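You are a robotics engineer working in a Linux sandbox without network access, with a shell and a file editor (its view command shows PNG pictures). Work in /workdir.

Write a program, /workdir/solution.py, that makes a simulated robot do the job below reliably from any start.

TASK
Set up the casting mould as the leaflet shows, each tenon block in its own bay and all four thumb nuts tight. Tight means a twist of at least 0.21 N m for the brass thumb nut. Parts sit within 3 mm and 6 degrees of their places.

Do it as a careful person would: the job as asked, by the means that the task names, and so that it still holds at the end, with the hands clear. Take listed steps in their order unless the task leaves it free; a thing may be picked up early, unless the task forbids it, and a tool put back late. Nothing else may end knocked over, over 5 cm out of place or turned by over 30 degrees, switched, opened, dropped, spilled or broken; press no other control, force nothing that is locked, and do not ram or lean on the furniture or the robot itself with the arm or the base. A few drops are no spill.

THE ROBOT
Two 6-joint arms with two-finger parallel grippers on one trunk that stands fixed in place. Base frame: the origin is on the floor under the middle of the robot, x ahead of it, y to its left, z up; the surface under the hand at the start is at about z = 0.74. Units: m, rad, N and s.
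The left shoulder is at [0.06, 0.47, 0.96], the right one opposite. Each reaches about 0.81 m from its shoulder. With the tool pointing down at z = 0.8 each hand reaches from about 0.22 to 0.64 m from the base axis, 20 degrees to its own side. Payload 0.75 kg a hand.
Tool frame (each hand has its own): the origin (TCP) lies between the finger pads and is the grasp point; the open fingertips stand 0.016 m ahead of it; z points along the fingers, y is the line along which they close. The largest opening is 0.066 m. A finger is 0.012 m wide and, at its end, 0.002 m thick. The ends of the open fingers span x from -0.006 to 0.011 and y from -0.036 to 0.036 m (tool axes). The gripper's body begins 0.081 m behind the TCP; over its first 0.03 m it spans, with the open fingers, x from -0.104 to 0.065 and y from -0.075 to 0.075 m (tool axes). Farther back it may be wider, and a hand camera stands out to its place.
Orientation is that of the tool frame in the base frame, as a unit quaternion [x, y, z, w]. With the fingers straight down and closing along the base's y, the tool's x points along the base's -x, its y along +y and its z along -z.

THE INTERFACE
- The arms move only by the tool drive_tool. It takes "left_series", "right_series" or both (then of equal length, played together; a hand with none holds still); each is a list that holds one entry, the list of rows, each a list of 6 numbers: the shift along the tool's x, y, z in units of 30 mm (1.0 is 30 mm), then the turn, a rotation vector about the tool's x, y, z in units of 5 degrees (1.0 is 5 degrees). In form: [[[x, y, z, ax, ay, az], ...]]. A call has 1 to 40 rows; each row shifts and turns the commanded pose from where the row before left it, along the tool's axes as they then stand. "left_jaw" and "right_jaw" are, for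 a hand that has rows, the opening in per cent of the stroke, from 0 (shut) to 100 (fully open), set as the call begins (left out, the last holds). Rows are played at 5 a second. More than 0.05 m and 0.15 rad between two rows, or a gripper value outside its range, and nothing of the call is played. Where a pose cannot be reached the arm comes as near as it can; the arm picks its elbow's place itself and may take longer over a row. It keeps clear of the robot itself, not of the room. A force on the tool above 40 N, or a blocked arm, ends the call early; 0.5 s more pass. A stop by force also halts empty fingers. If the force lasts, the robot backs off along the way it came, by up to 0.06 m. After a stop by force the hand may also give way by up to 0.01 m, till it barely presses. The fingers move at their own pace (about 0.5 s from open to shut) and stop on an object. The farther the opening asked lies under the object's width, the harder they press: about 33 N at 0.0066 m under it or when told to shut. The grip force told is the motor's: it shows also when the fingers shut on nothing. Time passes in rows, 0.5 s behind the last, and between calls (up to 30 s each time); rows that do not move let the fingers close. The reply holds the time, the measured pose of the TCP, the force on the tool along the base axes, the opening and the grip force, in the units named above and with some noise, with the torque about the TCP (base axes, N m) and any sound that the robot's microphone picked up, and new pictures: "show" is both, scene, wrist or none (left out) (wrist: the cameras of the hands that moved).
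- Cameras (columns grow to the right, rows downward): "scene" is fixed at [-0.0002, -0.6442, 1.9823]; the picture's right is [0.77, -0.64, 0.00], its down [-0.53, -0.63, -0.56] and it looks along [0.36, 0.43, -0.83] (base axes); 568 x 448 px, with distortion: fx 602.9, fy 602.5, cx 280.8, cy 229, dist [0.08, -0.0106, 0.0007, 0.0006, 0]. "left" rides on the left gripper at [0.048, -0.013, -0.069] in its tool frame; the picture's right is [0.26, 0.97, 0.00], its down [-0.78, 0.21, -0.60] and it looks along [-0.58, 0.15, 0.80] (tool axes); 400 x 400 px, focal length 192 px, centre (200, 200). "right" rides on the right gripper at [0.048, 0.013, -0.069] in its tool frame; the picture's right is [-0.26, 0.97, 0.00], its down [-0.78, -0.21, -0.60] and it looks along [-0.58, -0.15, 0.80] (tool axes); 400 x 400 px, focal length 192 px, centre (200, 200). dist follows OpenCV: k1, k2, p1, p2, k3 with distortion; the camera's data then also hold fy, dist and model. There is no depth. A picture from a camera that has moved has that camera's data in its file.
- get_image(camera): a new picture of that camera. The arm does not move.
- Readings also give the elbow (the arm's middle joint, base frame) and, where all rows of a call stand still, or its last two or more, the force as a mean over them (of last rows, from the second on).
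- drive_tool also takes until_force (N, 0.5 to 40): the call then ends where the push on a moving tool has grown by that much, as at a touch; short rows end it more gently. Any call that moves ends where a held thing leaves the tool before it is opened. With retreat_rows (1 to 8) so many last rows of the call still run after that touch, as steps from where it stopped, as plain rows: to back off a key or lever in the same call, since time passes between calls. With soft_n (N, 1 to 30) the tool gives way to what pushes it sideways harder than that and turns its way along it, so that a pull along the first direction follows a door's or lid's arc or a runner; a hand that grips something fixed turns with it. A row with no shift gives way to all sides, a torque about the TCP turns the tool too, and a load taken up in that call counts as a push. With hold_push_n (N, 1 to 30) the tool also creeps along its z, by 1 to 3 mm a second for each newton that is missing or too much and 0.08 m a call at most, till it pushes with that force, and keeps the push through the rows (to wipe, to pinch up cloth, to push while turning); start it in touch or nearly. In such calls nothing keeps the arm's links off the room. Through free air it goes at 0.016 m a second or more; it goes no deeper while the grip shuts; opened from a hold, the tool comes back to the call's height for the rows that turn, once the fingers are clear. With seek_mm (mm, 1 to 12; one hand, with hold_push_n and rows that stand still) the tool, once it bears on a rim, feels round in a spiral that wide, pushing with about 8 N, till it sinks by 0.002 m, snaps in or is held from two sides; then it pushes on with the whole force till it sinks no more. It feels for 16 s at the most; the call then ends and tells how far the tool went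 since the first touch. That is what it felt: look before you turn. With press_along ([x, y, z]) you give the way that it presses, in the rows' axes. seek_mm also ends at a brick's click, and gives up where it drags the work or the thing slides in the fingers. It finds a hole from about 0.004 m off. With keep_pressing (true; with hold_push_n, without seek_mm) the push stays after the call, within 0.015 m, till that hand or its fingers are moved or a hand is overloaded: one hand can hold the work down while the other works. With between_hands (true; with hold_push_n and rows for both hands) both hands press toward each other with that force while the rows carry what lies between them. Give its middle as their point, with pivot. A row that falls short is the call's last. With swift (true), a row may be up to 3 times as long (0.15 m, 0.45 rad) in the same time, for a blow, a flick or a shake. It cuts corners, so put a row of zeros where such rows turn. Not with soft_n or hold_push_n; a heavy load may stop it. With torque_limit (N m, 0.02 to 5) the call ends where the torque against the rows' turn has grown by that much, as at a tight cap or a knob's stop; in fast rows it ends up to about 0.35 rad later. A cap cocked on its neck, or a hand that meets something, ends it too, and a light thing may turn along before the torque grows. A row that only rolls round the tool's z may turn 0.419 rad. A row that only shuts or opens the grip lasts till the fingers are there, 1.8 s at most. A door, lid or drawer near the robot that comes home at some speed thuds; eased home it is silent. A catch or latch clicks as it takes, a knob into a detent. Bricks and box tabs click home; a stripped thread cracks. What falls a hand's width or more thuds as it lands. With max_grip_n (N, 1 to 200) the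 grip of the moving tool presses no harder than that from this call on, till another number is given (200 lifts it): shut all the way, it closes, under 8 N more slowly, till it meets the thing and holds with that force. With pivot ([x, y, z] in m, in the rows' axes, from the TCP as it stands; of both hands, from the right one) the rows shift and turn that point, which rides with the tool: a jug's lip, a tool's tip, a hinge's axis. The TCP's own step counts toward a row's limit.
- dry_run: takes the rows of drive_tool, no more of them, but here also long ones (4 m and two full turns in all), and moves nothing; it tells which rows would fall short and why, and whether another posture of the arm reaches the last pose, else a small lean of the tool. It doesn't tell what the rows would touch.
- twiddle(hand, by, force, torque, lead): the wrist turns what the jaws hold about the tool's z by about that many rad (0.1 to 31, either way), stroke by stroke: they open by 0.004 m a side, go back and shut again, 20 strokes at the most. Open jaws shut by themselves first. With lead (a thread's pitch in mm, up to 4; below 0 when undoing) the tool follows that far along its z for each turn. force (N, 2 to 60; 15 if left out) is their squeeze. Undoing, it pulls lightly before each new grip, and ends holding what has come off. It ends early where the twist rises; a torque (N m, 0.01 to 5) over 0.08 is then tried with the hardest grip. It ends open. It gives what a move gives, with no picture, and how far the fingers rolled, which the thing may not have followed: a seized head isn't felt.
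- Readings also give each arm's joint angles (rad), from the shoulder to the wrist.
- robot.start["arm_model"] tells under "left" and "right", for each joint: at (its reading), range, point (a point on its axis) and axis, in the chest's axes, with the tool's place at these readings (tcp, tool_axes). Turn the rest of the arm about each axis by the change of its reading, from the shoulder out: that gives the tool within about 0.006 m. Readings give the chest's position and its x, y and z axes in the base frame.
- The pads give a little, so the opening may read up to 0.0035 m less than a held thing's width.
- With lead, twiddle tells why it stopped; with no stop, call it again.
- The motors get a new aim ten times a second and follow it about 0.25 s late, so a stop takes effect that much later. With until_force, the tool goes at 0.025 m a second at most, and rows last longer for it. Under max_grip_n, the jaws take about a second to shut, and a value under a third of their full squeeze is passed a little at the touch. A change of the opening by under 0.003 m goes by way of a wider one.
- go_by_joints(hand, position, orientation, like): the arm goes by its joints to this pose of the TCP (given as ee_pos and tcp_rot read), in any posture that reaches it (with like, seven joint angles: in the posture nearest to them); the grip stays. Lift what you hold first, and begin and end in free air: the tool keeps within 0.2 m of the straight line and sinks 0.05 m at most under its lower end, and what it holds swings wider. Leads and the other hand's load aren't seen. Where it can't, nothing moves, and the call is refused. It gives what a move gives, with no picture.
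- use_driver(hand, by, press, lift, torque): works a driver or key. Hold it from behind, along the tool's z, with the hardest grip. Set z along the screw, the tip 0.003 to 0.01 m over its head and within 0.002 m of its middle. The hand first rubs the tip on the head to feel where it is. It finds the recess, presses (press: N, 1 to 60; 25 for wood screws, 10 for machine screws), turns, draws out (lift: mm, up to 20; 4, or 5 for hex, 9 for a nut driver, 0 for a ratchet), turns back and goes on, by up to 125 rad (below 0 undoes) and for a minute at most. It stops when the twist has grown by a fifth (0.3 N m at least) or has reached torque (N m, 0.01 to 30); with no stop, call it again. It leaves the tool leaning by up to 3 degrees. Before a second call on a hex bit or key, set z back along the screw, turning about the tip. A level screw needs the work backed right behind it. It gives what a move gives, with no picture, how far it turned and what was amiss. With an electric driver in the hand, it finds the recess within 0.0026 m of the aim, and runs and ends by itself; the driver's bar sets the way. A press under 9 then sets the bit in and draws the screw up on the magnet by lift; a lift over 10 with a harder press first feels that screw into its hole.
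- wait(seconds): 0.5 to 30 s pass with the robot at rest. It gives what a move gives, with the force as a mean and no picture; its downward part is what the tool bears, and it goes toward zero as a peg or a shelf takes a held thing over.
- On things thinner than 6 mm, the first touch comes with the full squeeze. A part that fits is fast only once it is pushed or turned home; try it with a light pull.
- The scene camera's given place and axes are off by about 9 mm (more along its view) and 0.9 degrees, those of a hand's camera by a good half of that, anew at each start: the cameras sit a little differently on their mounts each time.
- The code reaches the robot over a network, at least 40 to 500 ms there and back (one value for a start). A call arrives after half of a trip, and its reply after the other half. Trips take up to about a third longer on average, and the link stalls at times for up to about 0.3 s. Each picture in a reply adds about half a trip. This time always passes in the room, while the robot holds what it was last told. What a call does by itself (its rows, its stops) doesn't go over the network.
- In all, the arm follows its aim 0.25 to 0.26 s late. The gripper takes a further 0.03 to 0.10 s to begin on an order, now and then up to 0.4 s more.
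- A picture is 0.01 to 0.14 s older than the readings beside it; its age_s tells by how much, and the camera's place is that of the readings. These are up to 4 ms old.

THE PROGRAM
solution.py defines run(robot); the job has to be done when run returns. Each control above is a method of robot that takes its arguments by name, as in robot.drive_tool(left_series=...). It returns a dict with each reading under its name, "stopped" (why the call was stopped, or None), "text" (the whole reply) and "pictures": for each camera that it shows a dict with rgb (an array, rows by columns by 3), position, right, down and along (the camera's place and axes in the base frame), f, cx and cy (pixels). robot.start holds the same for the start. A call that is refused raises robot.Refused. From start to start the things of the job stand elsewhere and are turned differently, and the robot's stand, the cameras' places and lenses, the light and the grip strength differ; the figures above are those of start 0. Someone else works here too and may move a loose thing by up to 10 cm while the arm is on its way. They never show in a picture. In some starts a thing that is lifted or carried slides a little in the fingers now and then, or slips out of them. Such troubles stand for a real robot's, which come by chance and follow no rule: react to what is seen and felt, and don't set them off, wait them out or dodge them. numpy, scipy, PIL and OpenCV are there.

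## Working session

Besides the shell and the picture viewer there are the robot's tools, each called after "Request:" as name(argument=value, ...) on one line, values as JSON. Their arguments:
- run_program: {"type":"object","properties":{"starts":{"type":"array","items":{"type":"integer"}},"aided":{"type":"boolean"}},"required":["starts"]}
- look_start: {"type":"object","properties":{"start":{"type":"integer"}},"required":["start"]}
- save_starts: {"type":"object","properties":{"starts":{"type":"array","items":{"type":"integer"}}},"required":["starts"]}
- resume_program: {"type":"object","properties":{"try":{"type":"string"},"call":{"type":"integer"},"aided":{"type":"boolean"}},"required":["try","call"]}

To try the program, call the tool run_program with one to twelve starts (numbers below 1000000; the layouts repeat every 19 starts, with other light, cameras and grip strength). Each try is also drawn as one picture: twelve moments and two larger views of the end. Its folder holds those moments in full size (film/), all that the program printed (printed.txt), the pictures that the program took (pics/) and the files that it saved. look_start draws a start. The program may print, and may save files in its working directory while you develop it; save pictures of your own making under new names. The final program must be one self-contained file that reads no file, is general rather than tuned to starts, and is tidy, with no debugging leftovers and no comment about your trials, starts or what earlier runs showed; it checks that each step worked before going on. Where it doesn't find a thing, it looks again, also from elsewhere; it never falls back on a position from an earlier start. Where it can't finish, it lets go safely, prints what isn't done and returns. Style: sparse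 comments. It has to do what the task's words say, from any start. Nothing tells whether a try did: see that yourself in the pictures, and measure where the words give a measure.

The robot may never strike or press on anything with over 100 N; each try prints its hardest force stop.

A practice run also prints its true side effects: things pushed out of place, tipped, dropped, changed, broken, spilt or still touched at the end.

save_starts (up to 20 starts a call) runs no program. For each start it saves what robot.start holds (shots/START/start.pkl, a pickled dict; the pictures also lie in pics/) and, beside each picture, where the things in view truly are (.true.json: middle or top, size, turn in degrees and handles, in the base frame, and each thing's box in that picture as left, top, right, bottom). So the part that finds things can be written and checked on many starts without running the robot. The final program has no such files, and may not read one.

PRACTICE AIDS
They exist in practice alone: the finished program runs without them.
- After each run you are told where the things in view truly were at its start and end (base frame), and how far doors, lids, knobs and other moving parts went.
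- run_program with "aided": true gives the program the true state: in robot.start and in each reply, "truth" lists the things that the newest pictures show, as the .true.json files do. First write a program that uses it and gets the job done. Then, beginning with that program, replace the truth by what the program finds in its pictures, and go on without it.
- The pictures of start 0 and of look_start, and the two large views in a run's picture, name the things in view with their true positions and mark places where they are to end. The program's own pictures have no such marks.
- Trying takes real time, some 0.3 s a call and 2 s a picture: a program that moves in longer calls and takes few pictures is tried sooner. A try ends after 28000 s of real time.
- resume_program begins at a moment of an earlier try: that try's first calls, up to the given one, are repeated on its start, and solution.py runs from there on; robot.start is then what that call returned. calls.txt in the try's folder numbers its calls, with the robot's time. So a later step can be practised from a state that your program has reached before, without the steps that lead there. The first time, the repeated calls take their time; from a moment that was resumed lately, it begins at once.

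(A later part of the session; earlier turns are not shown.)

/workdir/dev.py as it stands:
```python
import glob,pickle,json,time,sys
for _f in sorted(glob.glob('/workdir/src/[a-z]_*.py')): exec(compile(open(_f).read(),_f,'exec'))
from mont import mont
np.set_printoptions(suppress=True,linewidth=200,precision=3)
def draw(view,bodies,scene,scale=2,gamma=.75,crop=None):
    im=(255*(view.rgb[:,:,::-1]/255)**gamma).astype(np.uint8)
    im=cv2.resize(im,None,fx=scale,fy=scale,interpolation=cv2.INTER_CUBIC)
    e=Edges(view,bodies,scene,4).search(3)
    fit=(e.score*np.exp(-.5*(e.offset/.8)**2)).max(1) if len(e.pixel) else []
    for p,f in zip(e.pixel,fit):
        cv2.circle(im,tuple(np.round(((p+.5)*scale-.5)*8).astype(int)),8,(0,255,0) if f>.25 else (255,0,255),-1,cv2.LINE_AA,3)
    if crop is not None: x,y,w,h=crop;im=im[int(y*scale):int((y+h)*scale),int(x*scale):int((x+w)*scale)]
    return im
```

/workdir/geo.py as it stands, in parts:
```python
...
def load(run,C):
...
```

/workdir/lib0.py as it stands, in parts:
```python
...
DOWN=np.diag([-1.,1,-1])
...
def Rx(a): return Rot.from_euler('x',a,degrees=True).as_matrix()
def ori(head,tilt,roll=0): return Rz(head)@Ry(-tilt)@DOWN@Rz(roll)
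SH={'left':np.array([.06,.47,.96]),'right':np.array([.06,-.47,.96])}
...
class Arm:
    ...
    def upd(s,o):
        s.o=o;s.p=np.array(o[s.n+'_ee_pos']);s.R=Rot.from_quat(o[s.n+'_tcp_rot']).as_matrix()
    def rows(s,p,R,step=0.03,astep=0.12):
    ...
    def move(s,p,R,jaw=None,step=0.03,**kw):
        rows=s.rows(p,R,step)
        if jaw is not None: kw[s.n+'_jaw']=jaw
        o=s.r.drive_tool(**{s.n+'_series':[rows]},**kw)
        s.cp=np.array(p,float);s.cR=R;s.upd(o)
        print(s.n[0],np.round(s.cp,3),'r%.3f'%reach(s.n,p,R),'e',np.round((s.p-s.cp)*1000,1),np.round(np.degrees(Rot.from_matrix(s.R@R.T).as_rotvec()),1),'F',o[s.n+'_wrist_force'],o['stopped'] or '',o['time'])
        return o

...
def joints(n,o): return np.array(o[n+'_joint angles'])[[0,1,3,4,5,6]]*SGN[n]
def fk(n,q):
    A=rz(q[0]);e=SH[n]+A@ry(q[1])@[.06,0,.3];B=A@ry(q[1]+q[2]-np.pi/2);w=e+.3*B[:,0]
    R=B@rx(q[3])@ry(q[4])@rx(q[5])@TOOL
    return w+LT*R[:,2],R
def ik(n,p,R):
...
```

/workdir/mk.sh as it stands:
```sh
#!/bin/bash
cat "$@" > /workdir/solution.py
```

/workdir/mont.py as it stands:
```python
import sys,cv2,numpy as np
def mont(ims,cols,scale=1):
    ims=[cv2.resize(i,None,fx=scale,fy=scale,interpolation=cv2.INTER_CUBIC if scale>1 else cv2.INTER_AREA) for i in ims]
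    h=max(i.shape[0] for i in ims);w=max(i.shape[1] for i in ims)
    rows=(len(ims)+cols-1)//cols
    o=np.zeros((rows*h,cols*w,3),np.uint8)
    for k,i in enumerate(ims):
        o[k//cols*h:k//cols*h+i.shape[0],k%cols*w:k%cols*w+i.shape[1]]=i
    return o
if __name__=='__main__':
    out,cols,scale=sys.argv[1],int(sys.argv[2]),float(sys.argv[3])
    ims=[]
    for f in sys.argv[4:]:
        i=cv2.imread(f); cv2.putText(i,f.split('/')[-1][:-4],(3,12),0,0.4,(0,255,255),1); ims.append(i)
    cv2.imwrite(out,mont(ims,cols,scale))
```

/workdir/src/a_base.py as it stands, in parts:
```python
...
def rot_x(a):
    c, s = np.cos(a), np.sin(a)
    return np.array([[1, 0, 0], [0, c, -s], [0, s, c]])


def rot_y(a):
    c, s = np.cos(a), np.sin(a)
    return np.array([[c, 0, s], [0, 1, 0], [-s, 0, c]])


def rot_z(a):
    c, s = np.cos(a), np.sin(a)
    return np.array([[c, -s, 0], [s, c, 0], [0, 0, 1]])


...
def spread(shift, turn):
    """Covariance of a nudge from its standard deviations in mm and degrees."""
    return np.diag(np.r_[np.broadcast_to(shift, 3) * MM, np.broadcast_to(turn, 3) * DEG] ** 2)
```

```bash
cd /workdir; cat > kin2.py <<'E'
from dev import *
import lib0
from scipy.optimize import least_squares
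D=pickle.load(open('tmp/kin.pkl','rb'))
def frames(n,q):
    S=lib0.SH[n];A=rot_z(q[0]);e=S+A@rot_y(q[1])@[.06,0,.3];B=A@rot_y(q[1]+q[2]-np.pi/2);w=e+.3*B[:,0];C=B@rot_x(q[3]);E=C@rot_y(q[4])
    return np.array([S,S,e,w,w,w]),np.array([UP,A[:,1],A[:,1],B[:,0],C[:,1],E[:,0]]),E@rot_x(q[5])@lib0.TOOL
def torque(n,q):
    P,A,R=frames(n,q);e,w=P[2],P[3]
    ms=[(0.8,P[0]+.7*(e-P[0]),2),(0.8,e+.55*(w-e),3),(.8,w+R@[-.02,0,.09],6)]
    t=np.zeros(6)
    for m,c,k in ms: t[:k]+=(np.cross(c-P[:k],-9.81*m*UP)*A[:k]).sum(1)
    return t
def design(d,terms):
    P,A,R=frames(d['n'],d['q']);c=d['read'][:3,3];J=np.vstack([np.cross(A,c-P).T,A.T]);t=torque(d['n'],d['q']);cols=[];sd=[]
    Rc=d['tool'][:3,:3]
    def add(M,s): cols.append(M);sd.extend(np.broadcast_to(s,M.shape[1]))
    add(J,.03);add(np.block([[Rc,0*Rc],[0*Rc,Rc]]),[.004]*3+[.008]*3)
    if 'base' in terms:
        r=c-P[0];K=np.array([np.cross(a,r) for a in np.eye(3)]).T;add(np.block([[np.eye(3),K],[0*K,np.eye(3)]]),[.003]*3+[.005]*3)
    if 'grav' in terms: add((J*t)[:,1:],[.005,.005,.03,.03,.03])
    if 'gsign' in terms: add((J*np.tanh(t/.03))[:,3:],.01)
    if 'fric' in terms: add(J*(d['qc']-d['q']),.5)
    if 'sin' in terms: add(J*np.sin(d['q']),.01);add(J*np.cos(d['q']),.01)
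    if 'gain' in terms: add(J*(d['q']-[0,.5,1.2,0,1,0]),.01)
    return np.hstack(cols),np.array(sd)
U=np.r_[[1e3]*3,[1/DEG]*3]
for terms in ['','base','grav','gsign','fric','sin','gain','base grav gsign fric gain']:
  print('==',terms)
  for g in range(4):
    G=D[22*g:22*g+22];M=[design(d,terms) for d in G];sd=M[0][1];y=[gap(d['read'],d['T']) for d in G]
    W=[np.linalg.inv(np.linalg.inv(d['info'])+spread(.3,.05)) for d in G]
    def fit(idx):
        H=np.diag(1/sd**2)+sum(M[i][0].T@W[i]@M[i][0] for i in idx);return np.linalg.solve(H,sum(M[i][0].T@W[i]@y[i] for i in idx))
    r=np.array([y[i]-M[i][0]@fit([j for j in range(22) if j!=i]) for i in range(22)]);x=fit(range(22))
    print(np.round(np.sqrt((r**2).mean(0))*U,2),np.round(x[:6]/DEG,1) if not terms else '',np.round(x[6:12]*U,1) if not terms else np.round(x[12:]*1e3,1) if len(terms)<6 else '')
E
python3 kin2.py
```

```text
== 
[0.98 1.08 1.24 0.22 0.12 0.11] [-0.6  0.9 -1.1  1.9  1.1 -1.5] [ 3.7  3.2  1.6  0.  -0.4 -0.3]
[1.12 1.65 1.37 0.29 0.18 0.16] [ 1.1  1.1 -1.2 -3.9  1.3 -0. ] [ 0.3  5.1 -4.4 -0.2  0.1 -0.2]
[0.52 0.61 0.97 0.17 0.13 0.08] [-0.  -0.1 -0.  -0.2  0.3 -4.3] [-0.3  0.9 -4.2  0.3  0.3 -0.2]
[0.6  0.34 0.6  0.04 0.08 0.03] [-0.2 -0.2  0.4  0.8 -0.6 -1.5] [ 2.9  1.7 -6.8 -0.2 -0.4 -0.1]
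== base
[0.3  0.37 0.26 0.06 0.08 0.03]  [  2.5  -2.8   2.    2.2 -11.8  -0.2]
[0.58 0.34 0.49 0.07 0.1  0.06]  [ 4.   3.7  1.4 -7.5 -6.7  0.5]
[0.33 0.18 0.3  0.04 0.07 0.03]  [-1.4  0.1  0.7  1.1 12.9  0. ]
[0.25 0.18 0.29 0.03 0.06 0.03]  [-2.1 -1.2  1.1  0.2 -1.3 -0.1]
== grav
[0.99 0.88 1.2  0.2  0.15 0.09]  [ -0.8  -3.1 -20.2   4.3  32.6]
[1.21 1.58 1.17 0.25 0.23 0.14]  [ -1.   -3.4 -10.8  -6.8  16.8]
[0.54 0.59 1.02 0.16 0.13 0.08]  [-0.2  1.4  9.6 -0.7 -6.6]
[0.56 0.37 0.42 0.05 0.08 0.03]  [ 0.6  0.3  1.6 -1.9 -1. ]
== gsign
[0.97 1.   1.26 0.22 0.13 0.09]  [-1.7 16.3  1.5]
[1.13 1.63 1.36 0.28 0.18 0.16]  [-0.7  1.8  0.8]
[0.54 0.61 0.96 0.16 0.13 0.08]  [ 1.2  0.2 -0.2]
[0.59 0.34 0.6  0.04 0.08 0.03]  [ 0.1 -5.4  0.1]
== fric
[1.   1.08 1.44 0.27 0.16 0.14]  [   6.    25.6   19.4 -163.6   81.2   57.2]
[1.13 1.63 1.42 0.28 0.18 0.17]  [ 197.8    4.9   29.1 -197.    89.4 -145.6]
[0.53 0.55 0.79 0.15 0.11 0.09]  [ 35.   36.  -58.2 162.8 -80.5  66.8]
[0.6  0.35 0.6  0.04 0.09 0.04]  [71.9 25.9 65.  86.6 70.6 57. ]
== sin
[0.64 0.64 1.06 0.17 0.15 0.11]  [-6.   4.2 14.5 13.  -5.7 -0.  -0.4 -1.9 -7.9 -0.8 -9.8 -0.3]
[0.93 1.34 1.33 0.26 0.23 0.16]  [ -2.4   0.1  15.    7.4   0.4  -0.5   4.6 -10.   -7.9   3.3 -11.4   1.2]
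[0.55 0.6  1.09 0.16 0.14 0.09]  [-0.2 -5.7 -2.8 -4.2  0.2  0.5  0.2 -1.9  2.5 -9.1  4.9 -0.7]
[0.41 0.29 0.45 0.05 0.08 0.04]  [ 2.5  0.6 -1.1 -0.6 -1.1  0.1 -1.3 -0.2  2.7 -0.1  1.6 -0.4]
== gain
[0.61 0.71 1.08 0.18 0.17 0.11]  [-5.2  3.   9.4 12.8  6.6  0. ]
[0.92 1.39 1.27 0.26 0.23 0.15]  [-4.8  3.7 10.6  7.4  8.7 -0.5]
[0.54 0.6  1.02 0.15 0.14 0.08]  [ 0.2 -2.  -2.2 -4.7 -3.3  0.3]
[0.41 0.29 0.4  0.05 0.08 0.04]  [ 2.8  0.6 -2.7 -0.7 -1.9  0.2]
== base grav gsign fric gain
[0.27 0.35 0.24 0.06 0.07 0.04]  
[0.6  0.34 0.49 0.08 0.11 0.05]  
[0.33 0.18 0.32 0.04 0.06 0.04]  
[0.27 0.17 0.28 0.03 0.06 0.04]  
```

```bash
cd /workdir
cat > e3.py <<'E'
def look(n,eye,at,up):
    s=1 if n=='left' else -1
    Cam=np.array([[.26*s,.97,0],[-.78,.21*s,-.6],[-.58,.15*s,.8]]).T
    z=np.array(at)-eye;z/=np.linalg.norm(z);x=np.cross(up,z);x/=np.linalg.norm(x)
    R=Rot.from_matrix(np.c_[x,np.cross(z,x),z]@Rx(-22)@Cam.T).as_matrix()
    return np.array(eye)-R@[.048,-.013*s,-.069],R
def run(robot):
    L=Arm(robot,'left');R=Arm(robot,'right');log=[]
    R.move([.3,-.4,1.05],DOWN)
    def step(d,tag,extra=0,**k):
        p=L.cp+np.array(d)*1e-3;rows=L.rows(p,L.cR)+[[0]*6]*extra
        o=robot.drive_tool(left_series=[rows],**k);L.cp=p;L.upd(o)
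        log.append(dict(tag=tag,cp=p,cR=L.cR,o=o));return o
    for p,Ro in(([.60,.07,.93],ori(-35,42)),([.40,.1,.92],ori(-40,5))):
        L.move(p,Ro)
        for ax in(2,0,1):
            out=[];p0=L.p.copy();c0=L.cp.copy()
            for s in[-1.5]*7+[1.5]*10+[-1.5]*3:
                step(np.eye(3)[ax]*s,ax);out.append('%.1f:%s'%((L.cp-c0)[ax]*1e3,','.join('%.1f'%v for v in (L.p-p0)*1e3)))
            print(ax,'err0',np.round((p0-c0)*1e3,1),' '.join(out))
        for k in range(3):
            o=robot.wait(seconds=2);L.upd(o);print('wait',np.round((L.p-L.cp)*1e3,1),o['left_wrist_force'])
    L.move([.3,.2,1.05],DOWN)
    pics=[]
    G=np.array([.36,-.10,1.0])
    p,Ro=look('left',[.36,.09,1.05],G+[0,0,.05],[0,0,1.]);L.move(p,Ro)
    for roll,jaw in((0,100),(45,100),(90,100),(90,0),(135,0),(180,0),(-45,0),(-90,50)):
        if roll==-45: R.move(G,ori(0,0,90));R.move(G,ori(0,0,0))
        R.move(G,ori(0,0,roll*.999),jaw=jaw)
        pics.append(robot.drive_tool(left_series=[[[0]*6]*3],show='wrist'))
    R.move(G,DOWN)
    for jaw in(100,60,30,12,0):
        pics.append(robot.drive_tool(left_series=[[[0]*6]*4],left_jaw=jaw,show='wrist'));print(jaw,pics[-1]['left_grip_width'],pics[-1]['left_grip_force'])
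    pickle.dump((log,pics),open('log.pkl','wb'))
E
./mk.sh lib0.py e3.py; python3 - <<'E'
exec(open('/workdir/solution.py').read())
G=np.array([.36,-.10,1.0])
p,Ro=look('left',[.36,.09,1.05],G+[0,0,.05],[0,0,1.]);print(p,Ro,ik('left',p,Ro))
for r in (0,90,179,-90): print(ik('right',G,ori(0,0,r)))
E
```

```text
[0.36035411 0.01063192 1.08057093] [[ 0.25772696  0.96621486  0.0023798 ]
 [ 0.24602706 -0.06324274 -0.96719752]
 [-0.93437011  0.24985837 -0.25401436]] [-0.72600816  0.21157476  1.73254232 -1.56846214  0.80628665  2.10609646]
[0.8894981  0.41759575 1.18716097 0.         1.53683594 0.8894981 ]
[0.8894981  0.41759575 1.18716097 0.         1.53683594 2.46029443]
[ 0.8894981   0.41759575  1.18716097  0.          1.53683594 -2.26954784]
[ 0.8894981   0.41759575  1.18716097  0.          1.53683594 -0.68129823]
```

```bash
cd /workdir; python3 - <<'E'
s=open('e3.py').read()
s=s.replace("[.36,.09,1.05],G+[0,0,.05]","[.36,.135,1.06],G+[0,0,.06]").replace("((0,100),(45,100),(90,100),(90,0),(135,0),(180,0),(-45,0),(-90,50))","((90,100),(90,0),(45,100),(0,100),(-45,100),(-90,100),(-90,0),(-135,0),(-180,0))").replace("        if roll==-45: R.move(G,ori(0,0,90));R.move(G,ori(0,0,0))\n","").replace("    R.move(G,DOWN)\n","    R.move(G,ori(0,0,-90));R.move([.3,-.3,1.05],DOWN)\n")
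open('e3.py','w').write(s)
E
./mk.sh lib0.py e3.py
```

```text
(no output)
```

Request:
run_program(starts=[3])

```text
start 3: the program ran to its end; ended at 170 s after 156 calls; force stops 0; side effects: none; picture: runs/006_start3/film.png
truly, at the start (base frame, m): red tenon block middle [0.497, -0.4, 0.756], turned 165.0 degrees; green tenon block middle [0.31, -0.202, 0.756], turned -18.0 degrees; blue tenon block middle [0.349, -0.338, 0.762], turned 165.0 degrees; yellow end wall middle [0.581, 0.277, 0.775], turned -90.0 degrees; yellow end wall middle [0.628, 0.277, 0.775], turned -90.0 degrees; white bay wall middle [0.397, 0.277, 0.773], turned -90.0 degrees; white bay wall middle [0.442, 0.277, 0.773], turned -90.0 degrees; white bay wall middle [0.487, 0.277, 0.773], turned -90.0 degrees; white bay wall middle [0.532, 0.277, 0.773], turned -90.0 degrees; aluminium clamp bar middle [0.51, -0.127, 0.768], turned -90.0 degrees; aluminium clamp bar middle [0.51, -0.183, 0.768], turned -90.0 degrees; thick red washer middle [0.363, -0.153, 0.751], turned 21.0 degrees; thick red washer middle [0.412, -0.356, 0.756], turned -108.0 degrees; thick red washer middle [0.49, -0.325, 0.756], turned -70.0 degrees; thick red washer middle [0.337, -0.277, 0.744], turned -117.0 degrees; brass thumb nut middle [0.338, -0.055, 0.748], turned 172.0 degrees
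truly, at the end (base frame, m): red tenon block middle [0.497, -0.4, 0.756], turned 165.0 degrees; green tenon block middle [0.31, -0.202, 0.756], turned -18.0 degrees; blue tenon block middle [0.349, -0.338, 0.762], turned 165.0 degrees; yellow end wall middle [0.581, 0.277, 0.775], turned -90.0 degrees; yellow end wall middle [0.628, 0.277, 0.775], turned -90.0 degrees; white bay wall middle [0.397, 0.277, 0.773], turned -90.0 degrees; white bay wall middle [0.442, 0.277, 0.773], turned -90.0 degrees; aluminium clamp bar middle [0.51, -0.127, 0.768], turned -90.0 degrees; aluminium clamp bar middle [0.51, -0.183, 0.768], turned -90.0 degrees; thick red washer middle [0.363, -0.153, 0.751], turned 21.0 degrees; thick red washer middle [0.412, -0.356, 0.756], turned -108.0 degrees; thick red washer middle [0.49, -0.325, 0.756], turned -70.0 degrees; thick red washer middle [0.337, -0.277, 0.744], turned -117.0 degrees; brass thumb nut middle [0.338, -0.055, 0.748], turned 172.0 degrees; brass thumb nut middle [0.59, -0.386, 0.748], turned 9.0 degrees; brass thumb nut middle [0.341, 0.227, 0.748], turned -102.0 degrees
2.1,-2.8 -6.0:-3.0,2.8,-4.8 -7.5:-2.8,2.5,-5.1 -9.0:-3.1,3.0,-6.5 -10.5:-2.8,2.7,-6.4 -9.0:-3.3,2.9,-7.0 -7.5:-3.4,3.1,-7.0 -6.0:-3.8,3.6,-6.9 -4.5:-4.2,4.2,-6.7 -3.0:-4.4,4.4,-5.9 -1.5:-4.9,4.9,-4.7 0.0:-4.8,4.7,-2.8 1.5:-4.7,4.9,-1.9 3.0:-4.6,4.9,-0.2 4.5:-4.5,4.7,2.4 3.0:-4.5,4.6,2.9 1.5:-4.8,4.5,3.5 0.0:-4.1,3.9,3.3
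0 err0 [-0.2  0.9 -5.8] -1.5:0.0,0.0,0.0 -3.0:-1.2,0.1,-1.8 -4.5:-2.9,0.3,-2.6 -6.0:-4.9,-0.3,-2.5 -7.5:-6.3,-0.1,-2.5 -9.0:-7.2,-0.5,-2.4 -10.5:-8.4,-0.7,-2.9 -9.0:-8.4,-0.7,-2.8 -7.5:-8.4,-0.7,-2.6 -6.0:-7.9,-1.1,-1.0 -4.5:-6.6,-0.5,-0.7 -3.0:-4.7,-1.4,2.4 -1.5:-3.0,-0.8,3.5 0.0:-1.5,-1.4,5.6 1.5:-0.6,-0.4,5.8 3.0:1.1,-1.3,7.4 4.5:2.7,-1.0,8.0 3.0:3.0,-0.9,8.2 1.5:3.0,-0.9,8.2 0.0:1.9,0.0,6.4
1 err0 [1.7 0.9 0.6] -1.5:-0.7,-0.5,0.0 -3.0:-1.2,-1.2,0.4 -4.5:-1.5,-3.6,1.6 -6.0:-0.8,-5.0,2.4 -7.5:-0.7,-6.2,2.0 -9.0:-0.9,-7.7,1.7 -10.5:-1.7,-9.9,1.6 -9.0:-1.6,-10.0,1.6 -7.5:-1.7,-10.0,1.4 -6.0:-2.9,-8.4,-0.8 -4.5:-3.2,-7.0,-2.1 -3.0:-3.3,-5.1,-4.6 -1.5:-2.4,-3.6,-5.7 0.0:-3.6,-2.5,-7.7 1.5:-3.8,-1.5,-8.8 3.0:-3.6,0.9,-8.4 4.5:-3.7,1.7,-8.5 3.0:-3.6,1.6,-8.4 1.5:-3.6,1.6,-8.2 0.0:-2.2,0.2,-5.8
wait [-0.4  0.7 -4.5] [-2.3, 4.2, -3.7]
wait [-0.3  0.6 -4. ] [1.0, -1.6, -2.8]
wait [-0.1  0.5 -3.6] [0.9, -0.8, -2.7]
l [0.3  0.2  1.05] r0.463 e [ 3.1 -0.6 -2.1] [-0.1 -0.1 -0.1] F [9.2, -9.5, 2.4]  121.4
l [0.36  0.056 1.091] r0.414 e [-3.2  1.2  0.9] [ 0.1 -0.2  0.1] F [-7.5, 4.6, -1.1]  125.6
r [ 0.36 -0.1   1.  ] r0.533 e [ 0.3 -1.7  0.3] [0.2 0.  0.2] F [-9.7, -12.2, -5.2]  129.3
r [ 0.36 -0.1   1.  ] r0.533 e [ 0.1 -0.7  0.4] [0.1 0.1 0.1] F [-9.7, -11.5, -4.6]  131.8
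r [ 0.36 -0.1   1.  ] r0.533 e [-0.3  0.1  0.4] [ 0.1 -0.  -0.3] F [0.8, 0.7, 3.3]  135.1
r [ 0.36 -0.1   1.  ] r0.533 e [ 0.  -0.1  0.1] [ 0.  -0.1 -0.5] F [0.1, -0.3, 0.7]  138.3
r [ 0.36 -0.1   1.  ] r0.533 e [-0.4  0.  -0.7] [ 0.1  0.  -0.3] F [-2.9, -3.9, -1.1]  141.6
r [ 0.36 -0.1   1.  ] r0.533 e [-0.1 -0.3 -0.7] [ 0.   0.  -0.1] F [-1.0, -1.0, 0.2]  144.8
r [ 0.36 -0.1   1.  ] r0.533 e [ 0.1 -0.6 -0.7] [-0.1 -0.1 -0.1] F [-1.3, -1.8, -0.7]  147.3
r [ 0.36 -0.1   1.  ] r0.533 e [ 0.  -0.8  0.3] [-0.1  0.  -0.6] F [-6.0, -8.1, -2.8]  150.5
r [ 0.36 -0.1   1.  ] r0.533 e [-0.1 -0.4  0.2] [-0.1  0.1 -0.4] F [0.5, 1.0, 1.5]  153.9
r [ 0.36 -0.1   1.  ] r0.533 e [-0.3 -0.4  0. ] [-0.1  0.1  0.5] F [-4.4, -5.3, -1.9]  158.5
r [ 0.3  -0.3   1.05] r0.413 e [ 0.6  0.9 -1.2] [ 0.3 -0.1  0.3] F [8.4, 5.9, 2.0]  161.9
100 0.0658 0.2
60 0.0401 0.2
30 0.0198 0.0
12 0.008 0.1
0 0.0002 19.6
```

```bash
cd /workdir; python3 - <<'E'
from lib0 import *
from mont import mont
log,pics=pickle.load(open('runs/006_start3/log.pkl','rb'))
ims=[(255*(o['pictures']['left']['rgb'][:,:,::-1]/255)**.55).astype(np.uint8) for o in pics]
cv2.imwrite('tmp/a.png',mont([cv2.rotate(i,cv2.ROTATE_180) for i in ims[:9]+ims[10::3]+ims[11:12]],4,1.2))
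for d in log[:20]+log[40:60:2]:
    o=d['o'];R=Rot.from_quat(o['left_tcp_rot']).as_matrix();q=joints('left',o);qc=ik('left',d['cp'],d['cR'])
    print(o['time'],np.round(qc*1e3).astype(int),np.round((q-qc)*1e3).astype(int),np.round((o['left_ee_pos']-d['cp'])*1e3,1),o['left_wrist_force'])
E
head -c 1500 runs/006_start3/printed.txt
```

```text
5.8 [-644  735 1056   38  619  -56] [ -2 -11  12   4   8  -7] [-3.   1.8  1.5] [-14.0, 11.2, 1.1]
6.6 [-644  736 1058   39  615  -56] [-2 -8  5  1 10 -7] [-2.4  1.3  2.4] [-11.3, 7.5, 1.9]
7.4 [-644  738 1061   39  611  -57] [-2 -8  2  1  9 -6] [-2.   0.7  3.8] [-8.6, 6.4, 1.6]
8.2 [-644  739 1063   39  607  -57] [-2 -6  0  1 11 -6] [-1.7  0.6  3.7] [-9.0, 5.9, 3.1]
9.0 [-644  741 1066   39  603  -57] [-2 -6 -3  1 11 -6] [-1.2  0.5  3.4] [-8.3, 6.2, 2.2]
9.8 [-644  742 1068   40  599  -57] [-2 -5 -5  0 10 -6] [-0.6 -0.5  5.7] [0.9, -0.5, 5.2]
10.6 [-644  744 1070   40  595  -58] [-2 -7 -5  0  9 -5] [-0.5 -0.7  7. ] [0.5, -0.7, 4.6]
11.4 [-644  742 1068   40  599  -57] [-2 -4 -3  0  7 -6] [-0.4 -0.3  3.1] [-13.7, 10.2, -0.2]
12.2 [-644  741 1066   39  603  -57] [-2 -1 -3  1  4 -6] [-0.6 -0.1  1.4] [-12.6, 9.0, -0.6]
13.0 [-644  739 1063   39  607  -57] [-2  1  0  1  4 -6] [-1.1  0.  -0.4] [-13.6, 10.0, -1.0]
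13.9 [-644  738 1061   39  611  -57] [-2  2  2  1  0 -6] [-1.1  0.  -1.9] [-7.2, 5.0, -0.8]
14.8 [-644  736 1058   39  615  -56] [-2  4  5  1  1 -7] [-1.6  0.5 -3.9] [-10.5, 7.9, -2.0]
15.6 [-644  735 1056   38  619  -56] [-2  5  0  2  4 -7] [-1.4  0.6 -3.8] [-10.7, 7.9, -2.0]
16.4 [-644  734 1053   38  622  -56] [-2  6  1  2  5 -7] [-1.2  0.3 -4.9] [-11.7, 8.4, -2.1]
17.2 [-644  732 1051   38  626  -56] [-2  8  1  2  2 -7] [-1.1  0.2 -5.9] [-2.8, 0.9, -2.7]
18.0 [-644  731 1048   38  630  -55] [-2  9  4  2  2 -8] [-1.4  0.5 -7.6] [-3.7, 2.9, -2.8]
18.8 [-644  729 1045   38  634  -55] [-2 11  2  2  5 -6] [-1.3  0.6 -7.3] [-8.0, 6.1, -3.5]
19.6 [-644  731 1048   38  630  -55] [-2  9 -3  2  9 -6] [-1.2  0.5 -5.6] [-6.0, 5.0, -2.2]
20.4 [-644  732 1051   38  626  -56] [-2  8 -6  0  9 -5] [-0.7  0.2 -3.7] [7.7, -7.0, 1.2]
21.2 [-644  734 1053   38  622  -56] [-2  6 -8  0 12 -5] [-0.5  0.1 -2. ] [4.0, -3.3, 2.6]
38.1 [-646  737 1046   41  626  -59] [  4   5  -4 -11   6   7] [ 0.8  1.5 -1.5] [4.0, -1.3, 2.3]
39.7 [-651  745 1032   45  632  -66] [  5  -3   3 -12   2   7] [0.1 2.  0.8] [-15.4, 11.8, -1.8]
41.3 [-655  753 1017   50  639  -73] [  4  -3  -1 -13   5   8] [0.7 1.6 2. ] [-15.1, 12.4, -1.9]
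42.9 [-660  761 1002   54  646  -79] [  6  -5   2 -12   5   9] [0.3 2.5 2.2] [-15.4, 12.7, -1.0]
44.5 [-655  753 1017   50  639  -73] [  1   4 -13  -8  12   3] [ 0.2 -0.8  1.8] [2.9, -2.1, 4.0]
46.1 [-651  745 1032   45  632  -66] [ -3  12 -13  -7  10   0] [-1.9 -2.7 -4. ] [10.3, -8.6, 1.9]
47.7 [-646  737 1046   41  626  -59] [ -3  20 -11  -8   9   0] [-1.6 -2.2 -9.2] [15.3, -12.1, -0.5]
49.3 [-642  730 1060   36  619  -52] [ -2  26 -11  -8   9   1] [ -1.4  -1.4 -14.5] [18.5, -14.7, -2.2]
50.9 [-637  722 1074   31  613  -45] [ -4  32 -15  -5  12   0] [ -2.   -2.4 -16.1] [19.3, -15.6, -2.6]
52.5 [-642  730 1060   36  619  -52] [  1  22  -1 -10   6   7] [ -2.    0.7 -15.6] [9.6, -6.4, -3.1]
r [ 0.3  -0.4   1.05] r0.383 e [-1.7 -1.4 -1.3] [ 0.3  0.5 -0.2] F [8.1, 1.7, 4.5]  2.4
l [0.6  0.07 0.93] r0.551 e [-4.  3.  0.] [0.4 0.5 0.3] F [-14.1, 10.3, 0.5]  5.0
2 err0 [-4.  3.  0.] -1.5:1.0,-1.2,0.0 -3.0:1.6,-1.7,-0.6 -4.5:2.0,-2.3,-0.7 -6.0:2.3,-2.4,-2.3 -7.5:2.8,-2.5,-4.1 -9.0:3.4,-3.5,-3.3 -10.5:3.5,-3.7,-3.5 -9.0:3.6,-3.3,-5.9 -7.5:3.4,-3.1,-6.1 -6.0:2.9,-3.0,-6.4 -4.5:2.9,-3.0,-6.4 -3.0:2.4,-2.5,-6.9 -1.5:2.6,-2.4,-5.3 0.0:2.8,-2.7,-4.9 1.5:2.9,-2.8,-4.4 3.0:2.6,-2.5,-4.6 4.5:2.7,-2.4,-2.8 3.0:2.8,-2.5,-2.6 1.5:3.3,-2.8,-2.2 0.0:3.5,-2.9,-2.0
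0 err0 [-0.5  0.1 -2. ] -1.5:-0.9,0.6,-2.9 -3.0:-2.2,1.3,-6.2 -4.5:-3.7,0.9,-8.8 -6.0:-5.3,1.4,-12.5 -7.5:-6.3,1.5,-14.2 -9.0:-7.0,1.6,-13.9 -10.5:-8.4,0.4,-14.3 -9.0:-9.0,0.9,-13.5 -7.5:-9.0,0.8,-13.1 -6.0:-7.9,-0.5,-9.9 -4.5:-7.1,-1.4,-6.6 -3.0:-5.2,-1.6,-2.5 -1.5:-4.1,-1.4,-1.1 0.0:-2.8,-1.5,1.9 1.5:-1.0,-1.0,3.6 3.0:0.4,-0.8,3.6 4.5:1.7,-1.5,4.0 3.0:2.2,-0.8,4.1 1.5:1.9,-0.6,2.6 0.0:1.5,0.0,0.6
1 err0 [ 1.   0.1 -1.4] -1.5:-0.2,-0.1,-0.1 -3.0:-1.1,-1.2,-0.3 -4.5:-0.9,-2.6,2.2 -6.0:-0.7,-4.3,3.5 -7.5:-0.3,-6.0,3.4 -9.0:-1.2,-6.9,3.5 -10.5:-0.7,-8.1,3.6 -9.0:-0.8,-8.3,3.3 -7.5:-0.8,-8.4,3.2 -6.0:-1.8,-7.7,-0.6 -4.5:-2.9,-7.3,-2.6 -3.0:-2.7,-5.8,-5.5 -1.5:-2.6,-3.8,-7.8 0.0:-2.4,-3.5,-8.0 1.5:-2.4,0.0,-13.1 3.0:-2.7,0.8,-14.5 4.5:-3.0,2.0,-14.7 3.0:-3.0,2.0,-14.5 1.5:-3.0,2.1,-14.2 0.0:-2.5,1.8,-12.6
wait [ -1.2   1.6 -13. ] [-0.9, 1.3, -5.1]
wait [ -1.2   1.4 -11.6] [0.6, 0.8, -4.8]
wait [ -1.    1.4 -11.1] [0.8, -1.3, -
```

View /workdir/tmp/a.png

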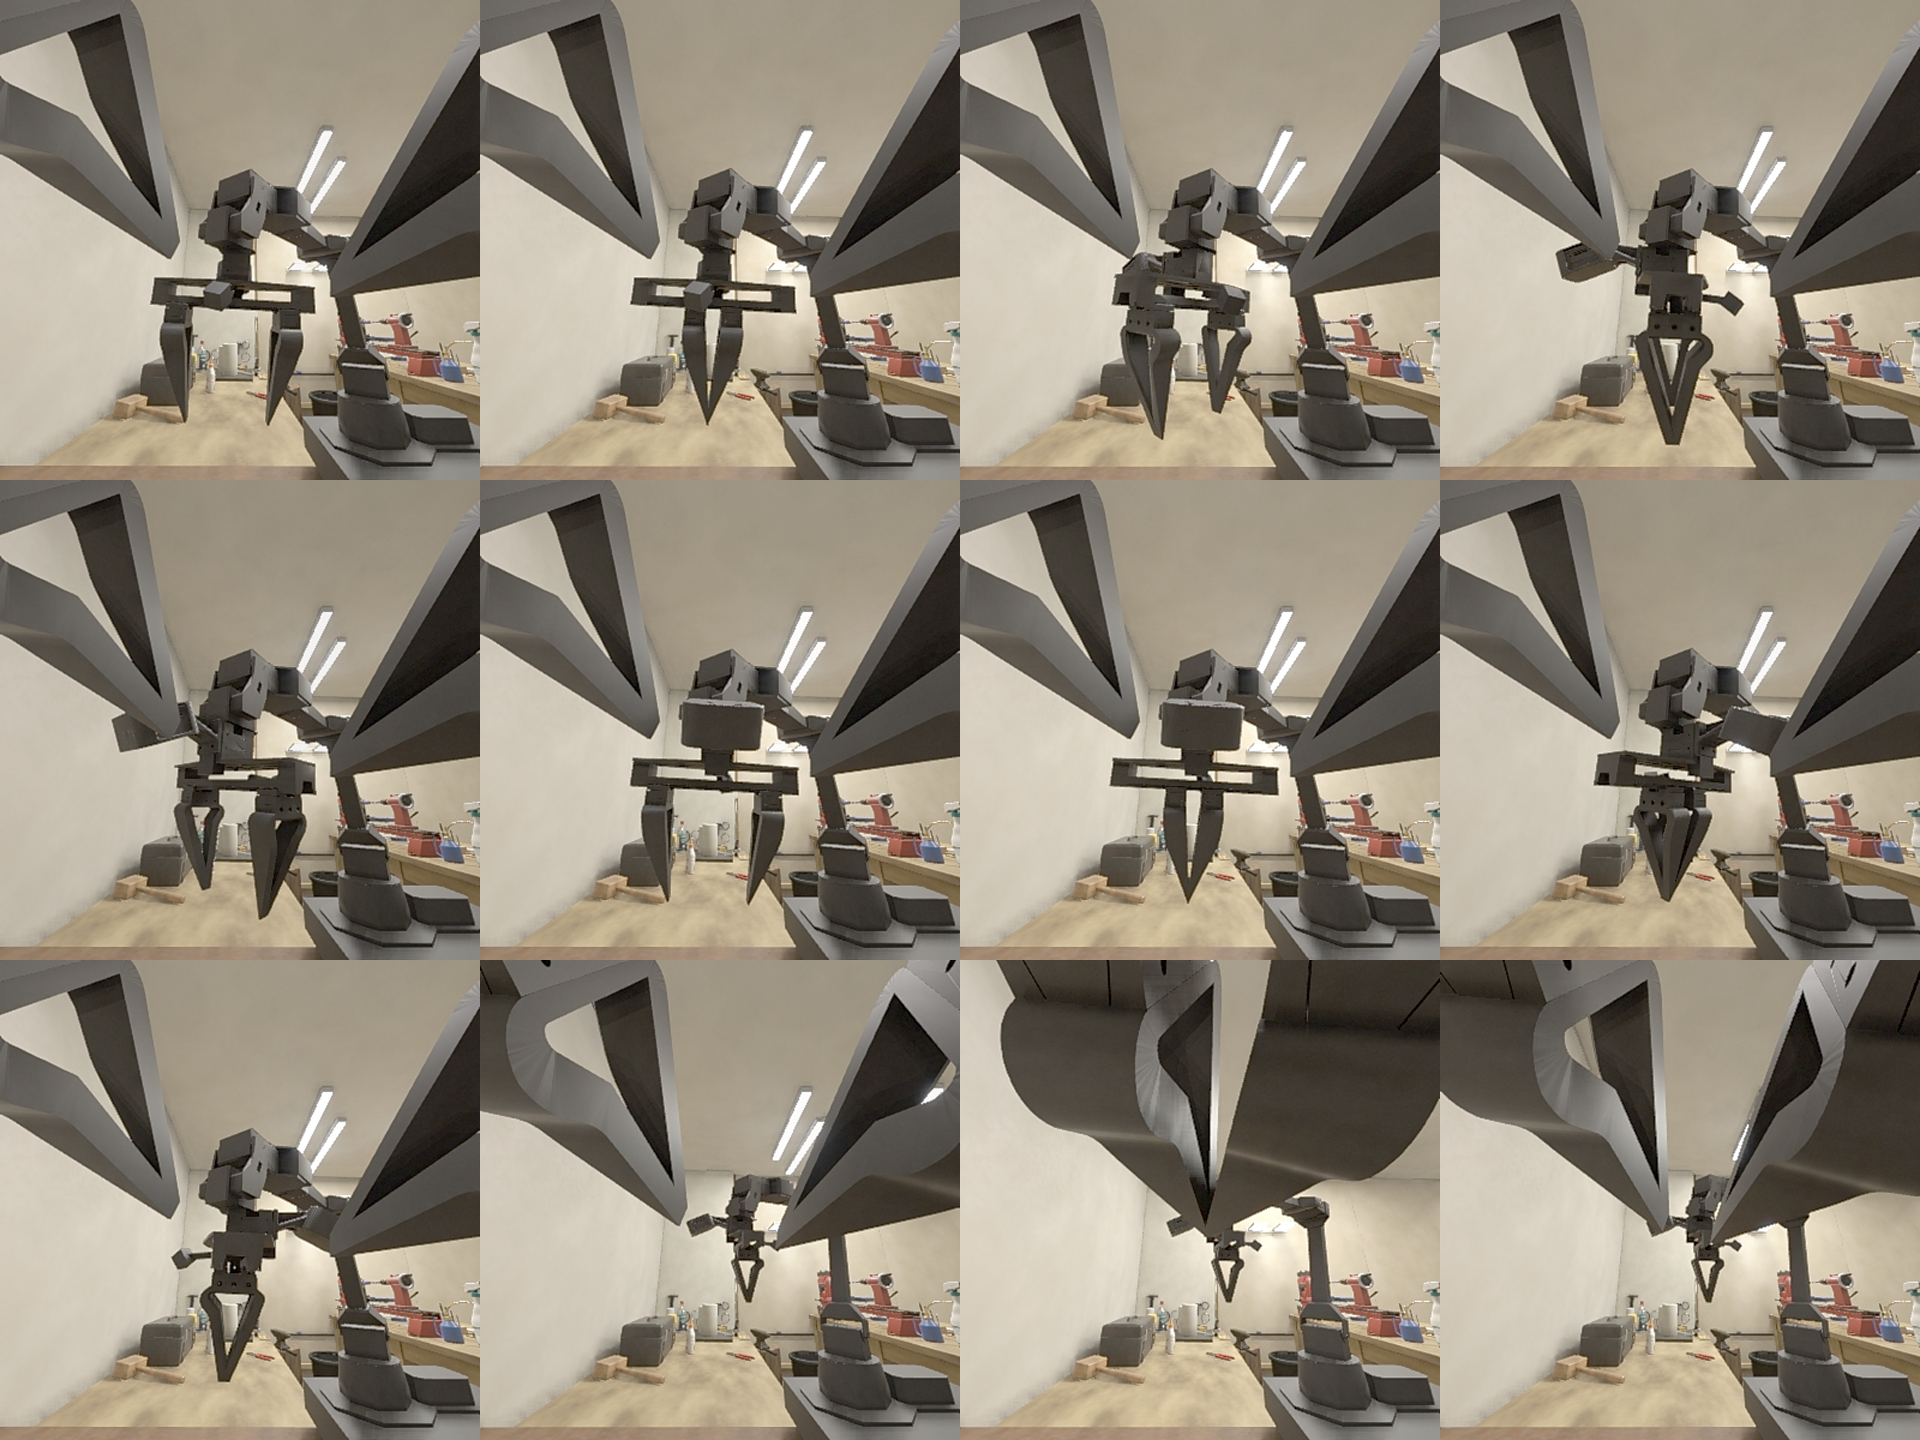

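```bash
cd /workdir; cat >> lib0.py <<'E'
def jac(n,q):
    p,R=fk(n,q);J=np.zeros((6,6))
    for i in range(6):
        p2,R2=fk(n,q+np.eye(6)[i]*1e-6);J[:,i]=np.r_[p2-p,Rot.from_matrix(R2@R.T).as_rotvec()]/1e-6
    return J
def fine(n,o):
    q=joints(n,o);p,R=fk(n,q);J=jac(n,q);W=np.r_[[1/1e-4]*3,[1/7e-4]*3]
    e=np.r_[o[n+'_ee_pos']-p,(Rot.from_quat(o[n+'_tcp_rot'])*Rot.from_matrix(R).inv()).as_rotvec()]
    return q+np.linalg.lstsq(np.vstack([J*W[:,None],np.eye(6)/8e-4]),np.r_[e*W,np.zeros(6)],rcond=None)[0]
def jrows(a,qs):
    rows=[]
    for q in qs:
        p,R=fk(a.n,q);rows.append([float(v) for v in np.r_[a.cR.T@(p-a.cp)/.03,np.degrees(Rot.from_matrix(a.cR.T@R).as_rotvec())/5]]);a.cp,a.cR=p,R
    return rows
E
cat > e4.py <<'E'
def run(robot):
    L=Arm(robot,'left');R=Arm(robot,'right');log=[]
    def go(qs,tag):
        o=robot.drive_tool(left_series=[jrows(L,qs)]);log.append(dict(tag=tag,qs=qs,o=o));return o
    def wait(s,tag):
        o=robot.wait(seconds=s);log.append(dict(tag=tag,qs=None,o=o))
    R.move([.3,-.4,1.05],DOWN)
    L.move([.58,.10,.97],ori(-35,42));q0=ik('left',L.cp,L.cR)
    for k in range(3): go([q0],'still')
    go([q0]*20,'still20')
    wait(10,'wait')
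    for j in range(6):
        e=np.eye(6)[j]*1e-3
        for d in (10,20,30,40,50,50,50,40,30,20,10,0,-10,-20,-30,-30,-30):
            go([q0+e*d],j)
        wait(4,j);go([q0-e*30],j)
        go([q0+e*50*(-.88)**k for k in range(1,20) for _ in (0,1)][:38]+[q0]*2,'dither%d'%j)
    pickle.dump((q0,log),open('log.pkl','wb'))
E
sed -i 's/e\*50\*(-.88)/e*40*(-.88)/' e4.py; ./mk.sh lib0.py e4.py
```

```text
(no output)
```

Request:
run_program(starts=[3])

```text
start 3: the program ran to its end; ended at 190 s after 127 calls; force stops 0; side effects: none; picture: runs/007_start3/film.png
truly, at the start (base frame, m): red tenon block middle [0.497, -0.4, 0.756], turned 165.0 degrees; green tenon block middle [0.31, -0.202, 0.756], turned -18.0 degrees; blue tenon block middle [0.349, -0.338, 0.762], turned 165.0 degrees; yellow end wall middle [0.581, 0.277, 0.775], turned -90.0 degrees; yellow end wall middle [0.628, 0.277, 0.775], turned -90.0 degrees; white bay wall middle [0.397, 0.277, 0.773], turned -90.0 degrees; white bay wall middle [0.442, 0.277, 0.773], turned -90.0 degrees; white bay wall middle [0.487, 0.277, 0.773], turned -90.0 degrees; white bay wall middle [0.532, 0.277, 0.773], turned -90.0 degrees; aluminium clamp bar middle [0.51, -0.127, 0.768], turned -90.0 degrees; aluminium clamp bar middle [0.51, -0.183, 0.768], turned -90.0 degrees; thick red washer middle [0.363, -0.153, 0.751], turned 21.0 degrees; thick red washer middle [0.412, -0.356, 0.756], turned -108.0 degrees; thick red washer middle [0.49, -0.325, 0.756], turned -70.0 degrees; thick red washer middle [0.337, -0.277, 0.744], turned -117.0 degrees; brass thumb nut middle [0.338, -0.055, 0.748], turned 172.0 degrees
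truly, at the end (base frame, m): red tenon block middle [0.497, -0.4, 0.756], turned 165.0 degrees; green tenon block middle [0.31, -0.202, 0.756], turned -18.0 degrees; blue tenon block middle [0.349, -0.338, 0.762], turned 165.0 degrees; yellow end wall middle [0.581, 0.277, 0.775], turned -90.0 degrees; yellow end wall middle [0.628, 0.277, 0.775], turned -90.0 degrees; white bay wall middle [0.397, 0.277, 0.773], turned -90.0 degrees; white bay wall middle [0.442, 0.277, 0.773], turned -90.0 degrees; white bay wall middle [0.487, 0.277, 0.773], turned -90.0 degrees; white bay wall middle [0.532, 0.277, 0.773], turned -90.0 degrees; aluminium clamp bar middle [0.51, -0.127, 0.768], turned -90.0 degrees; aluminium clamp bar middle [0.51, -0.183, 0.768], turned -90.0 degrees; thick red washer middle [0.363, -0.153, 0.751], turned 21.0 degrees; thick red washer middle [0.412, -0.356, 0.756], turned -108.0 degrees; thick red washer middle [0.49, -0.325, 0.756], turned -70.0 degrees; thick red washer middle [0.337, -0.277, 0.744], turned -117.0 degrees; brass thumb nut middle [0.338, -0.055, 0.748], turned 172.0 degrees
r [ 0.3  -0.4   1.05] r0.383 e [-1.7 -1.4 -1.3] [ 0.3  0.5 -0.2] F [8.1, 1.7, 4.5]  2.4
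l [0.58 0.1  0.97] r0.529 e [-2.   2.7  5.7] [-0.4  0.   0.3] F [-1.3, 0.4, 4.2]  4.8
```

```bash
cd /workdir; python3 - <<'E'
from lib0 import *
q0,log=pickle.load(open('runs/007_start3/log.pkl','rb'))
print(q0)
last=None
for d in log:
    q=(fine('left',d['o'])-q0)*1e3;t=d['tag']
    if isinstance(t,int):
        if t!=last: print('\nJ',t,end=' ')
        print('%s>%.1f'%('w' if d['qs'] is None else int(round((d['qs'][-1]-q0)[t]*1e3)),q[t]),end=' ')
    else: print('\n',t,d['o']['time'],np.round(q,1),d['o']['left_wrist_force'],end='')
    last=t
print()
for d in log[25:45]: print(d['o']['time'],np.round((fine('left',d['o'])-q0)*1e3,1),np.round(jac('left',q0).T@np.r_[d['o']['left_wrist_force'],d['o']['left_torque']],2))
E
```

```text
[-0.62043078  0.5647616   1.21725506  0.0109154   0.62658876 -0.01595063]

 still 5.6 [  2.8 -13.6  10.3  -9.3   0.2   3.1] [-2.4, 3.2, 3.8]
 still 6.4 [  2.8 -13.3  10.4  -9.3   0.    3.1] [-1.6, 1.8, 3.2]
 still 7.2 [  2.8 -13.2  10.7  -9.3  -0.    3.1] [-2.5, 2.6, 2.4]
 still20 11.8 [  2.5 -11.9  10.8  -9.3   0.2   3.9] [-2.5, 2.0, 2.4]
 wait 22.4 [ 2.  -9.4 12.  -8.2 -1.6  3.4] [-3.0, 2.4, 1.8]
J 0 10>9.7 20>17.3 30>31.3 40>39.3 50>50.9 50>50.8 50>50.9 40>44.0 30>32.3 20>21.6 10>15.1 0>-1.3 -10>-8.7 -20>-16.5 -30>-26.7 -30>-26.9 -30>-27.0 w>-27.4 -30>-27.6 
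 dither0 50.2 [  0.6  -0.5   1.9 -14.1   1.5  10.1] [-3.3, 2.2, 0.4]
J 1 10>2.1 20>12.7 30>24.9 40>34.1 50>43.2 50>43.4 50>43.7 40>44.0 30>43.4 20>43.3 10>31.8 0>23.9 -10>10.3 -20>5.9 -30>-8.9 -30>-9.3 -30>-10.2 w>-12.3 -30>-12.8 
 dither1 78.2 [ 0.  10.1 -0.7 -4.3  7.4 -3.3] [5.5, -3.7, -0.3]
J 2 10>4.2 20>13.9 30>21.1 40>33.2 50>35.0 50>38.4 50>39.5 40>39.8 30>32.9 20>29.0 10>15.1 0>-3.0 -10>-5.4 -20>-13.5 -30>-24.7 -30>-25.7 -30>-25.9 w>-27.8 -30>-28.1 
 dither2 106.0 [-1.   6.7 -1.7 -3.4  0.5 -5.1] [11.2, -8.2, 2.0]
J 3 10>-1.7 20>13.3 30>17.2 40>32.5 50>34.8 50>34.8 50>34.8 40>31.1 30>28.4 20>15.2 10>6.6 0>-9.2 -10>-16.5 -20>-30.2 -30>-33.8 -30>-33.8 -30>-33.8 w>-33.8 -30>-33.8 
 dither3 134.2 [-0.2  5.6  0.5 -7.6  1.1  1.1] [-2.3, 2.0, -2.2]
J 4 10>12.7 20>24.0 30>23.3 40>34.7 50>47.4 50>47.4 50>47.5 40>48.0 30>39.9 20>33.6 10>19.6 0>8.5 -10>-1.6 -20>-4.2 -30>-11.4 -30>-12.1 -30>-12.0 w>-12.2 -30>-12.7 
 dither4 162.1 [ 0.1  4.7 -1.1 -8.9  4.1  5.5] [-1.9, 1.6, -2.0]
J 5 10>5.5 20>13.5 30>26.6 40>39.9 50>52.5 50>52.5 50>52.5 40>42.2 30>27.4 20>25.0 10>17.2 0>-0.2 -10>-10.8 -20>-19.2 -30>-29.6 -30>-29.6 -30>-29.6 w>-29.7 -30>-29.7 
 dither5 190.1 [ 0.2  3.2 -1.7 -6.2  2.9  3. ] [-2.0, 2.5, -1.9]
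51.0 [  0.1   2.1   1.9 -14.7   1.9   9.9] [-0.93 -0.79  1.42 -0.27  1.25 -0.09]
51.9 [  0.1  12.7   1.8 -14.3   2.3  10.2] [-0.46 -0.26  2.02 -0.04  1.47  0.02]
52.6 [  0.5  24.9   1.8 -14.6   1.8  10.7] [-0.16  0.38  3.43  0.    2.07  0.01]
53.4 [  0.3  34.1   1.3 -14.5   3.9  10. ] [-0.47 -0.25  3.08 -0.08  1.99  0.  ]
54.2 [ 0.5 43.2  1.3 -8.1  5.2  0. ] [ 0.14 -0.68  2.76 -0.1   1.85 -0.08]
55.0 [ 0.5 43.4  1.3 -8.1  5.1  0. ] [-0.05 -0.96  1.43 -0.1   1.25 -0.08]
55.8 [ 0.5 43.7  1.  -8.1  4.9  0. ] [-0.42 -0.9   1.39 -0.19  1.2  -0.08]
56.8 [  0.4  44.    0.6 -10.4   4.4   1.9] [ 0.52 -0.37 -0.98  0.03 -0.45 -0.05]
57.7 [  0.5  43.4   1.4 -10.    1.6   3.7] [0.11 2.09 1.68 0.12 0.42 0.07]
58.5 [  0.5  43.3   1.1 -14.    4.6   6.4] [-0.67  3.61  0.65 -0.05 -0.63  0.05]
59.3 [  1.1  31.8   0.3 -16.2   3.4   9.1] [-0.49  1.62 -2.88 -0.04 -2.2   0.02]
60.1 [  0.8  23.9   0.1 -16.2   6.2  10.4] [-0.65  3.43 -0.24 -0.03 -1.21  0.06]
60.9 [  0.9  10.3   0.4 -17.8   4.3  11.8] [ 0.04  0.64 -3.6   0.05 -2.43  0.03]
61.7 [  1.3   5.9   0.3 -18.3   6.6  11.9] [-0.38  3.51  0.37 -0.01 -0.79  0.04]
62.5 [  1.5  -8.9   0.7 -18.6   5.8  12.8] [ 0.01  1.55 -2.63 -0.02 -2.22 -0.01]
63.4 [  1.5  -9.3   0.5 -18.6   6.   12.8] [ 0.06  1.72 -2.41 -0.03 -2.09 -0.03]
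64.1 [  1.4 -10.2   1.1 -18.6   5.4  12.8] [ 0.37  1.89 -2.07  0.   -1.9  -0.05]
68.8 [  1.4 -12.3   1.3 -17.9   5.7  11.9] [ 0.05  1.82 -1.37 -0.01 -1.41 -0.02]
69.6 [  1.5 -12.8   1.5 -17.9   6.   11.9] [ 0.14  1.35 -1.84 -0.02 -1.61 -0.02]
78.2 [ 0.  10.1 -0.7 -4.3  7.4 -3.3] [ 0.09  0.37 -1.16  0.1  -0.83  0.07]
```

```bash
cd /workdir; cat > e4.py <<'E'
def run(robot):
    L=Arm(robot,'left');R=Arm(robot,'right');log=[]
    def go(qs,tag,**k):
        o=robot.drive_tool(left_series=[jrows(L,qs)],**k);log.append(dict(tag=tag,qs=qs,o=o));return o
    R.move([.3,-.4,1.05],DOWN)
    L.move([.58,.10,.97],ori(-35,42));q0=ik('left',L.cp,L.cR);I=np.eye(6)*1e-3
    for k in range(3): go([q0+I[1]*.02*(i%2) for i in range(21)],'eps')
    for k in range(2): go([q0+I[1]*1*(i%2) for i in range(21)],'eps1')
    for j in (0,1,2,4):
        e=I[j];d0=0
        for d in (10,20,30,40,30,20,10,0,-10,-20,-10,0):
            go([q0+e*x for x in np.linspace(d0,d,9)[1:]],j);d0=d
        go([q0],'-')
        for d in list(range(2,26,2))+list(range(22,-2,-2)):
            go([q0+e*d],j)
        go([q0],'-')
    pickle.dump((q0,log),open('log.pkl','wb'))
E
./mk.sh lib0.py e4.py
```

```text
(no output)
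```

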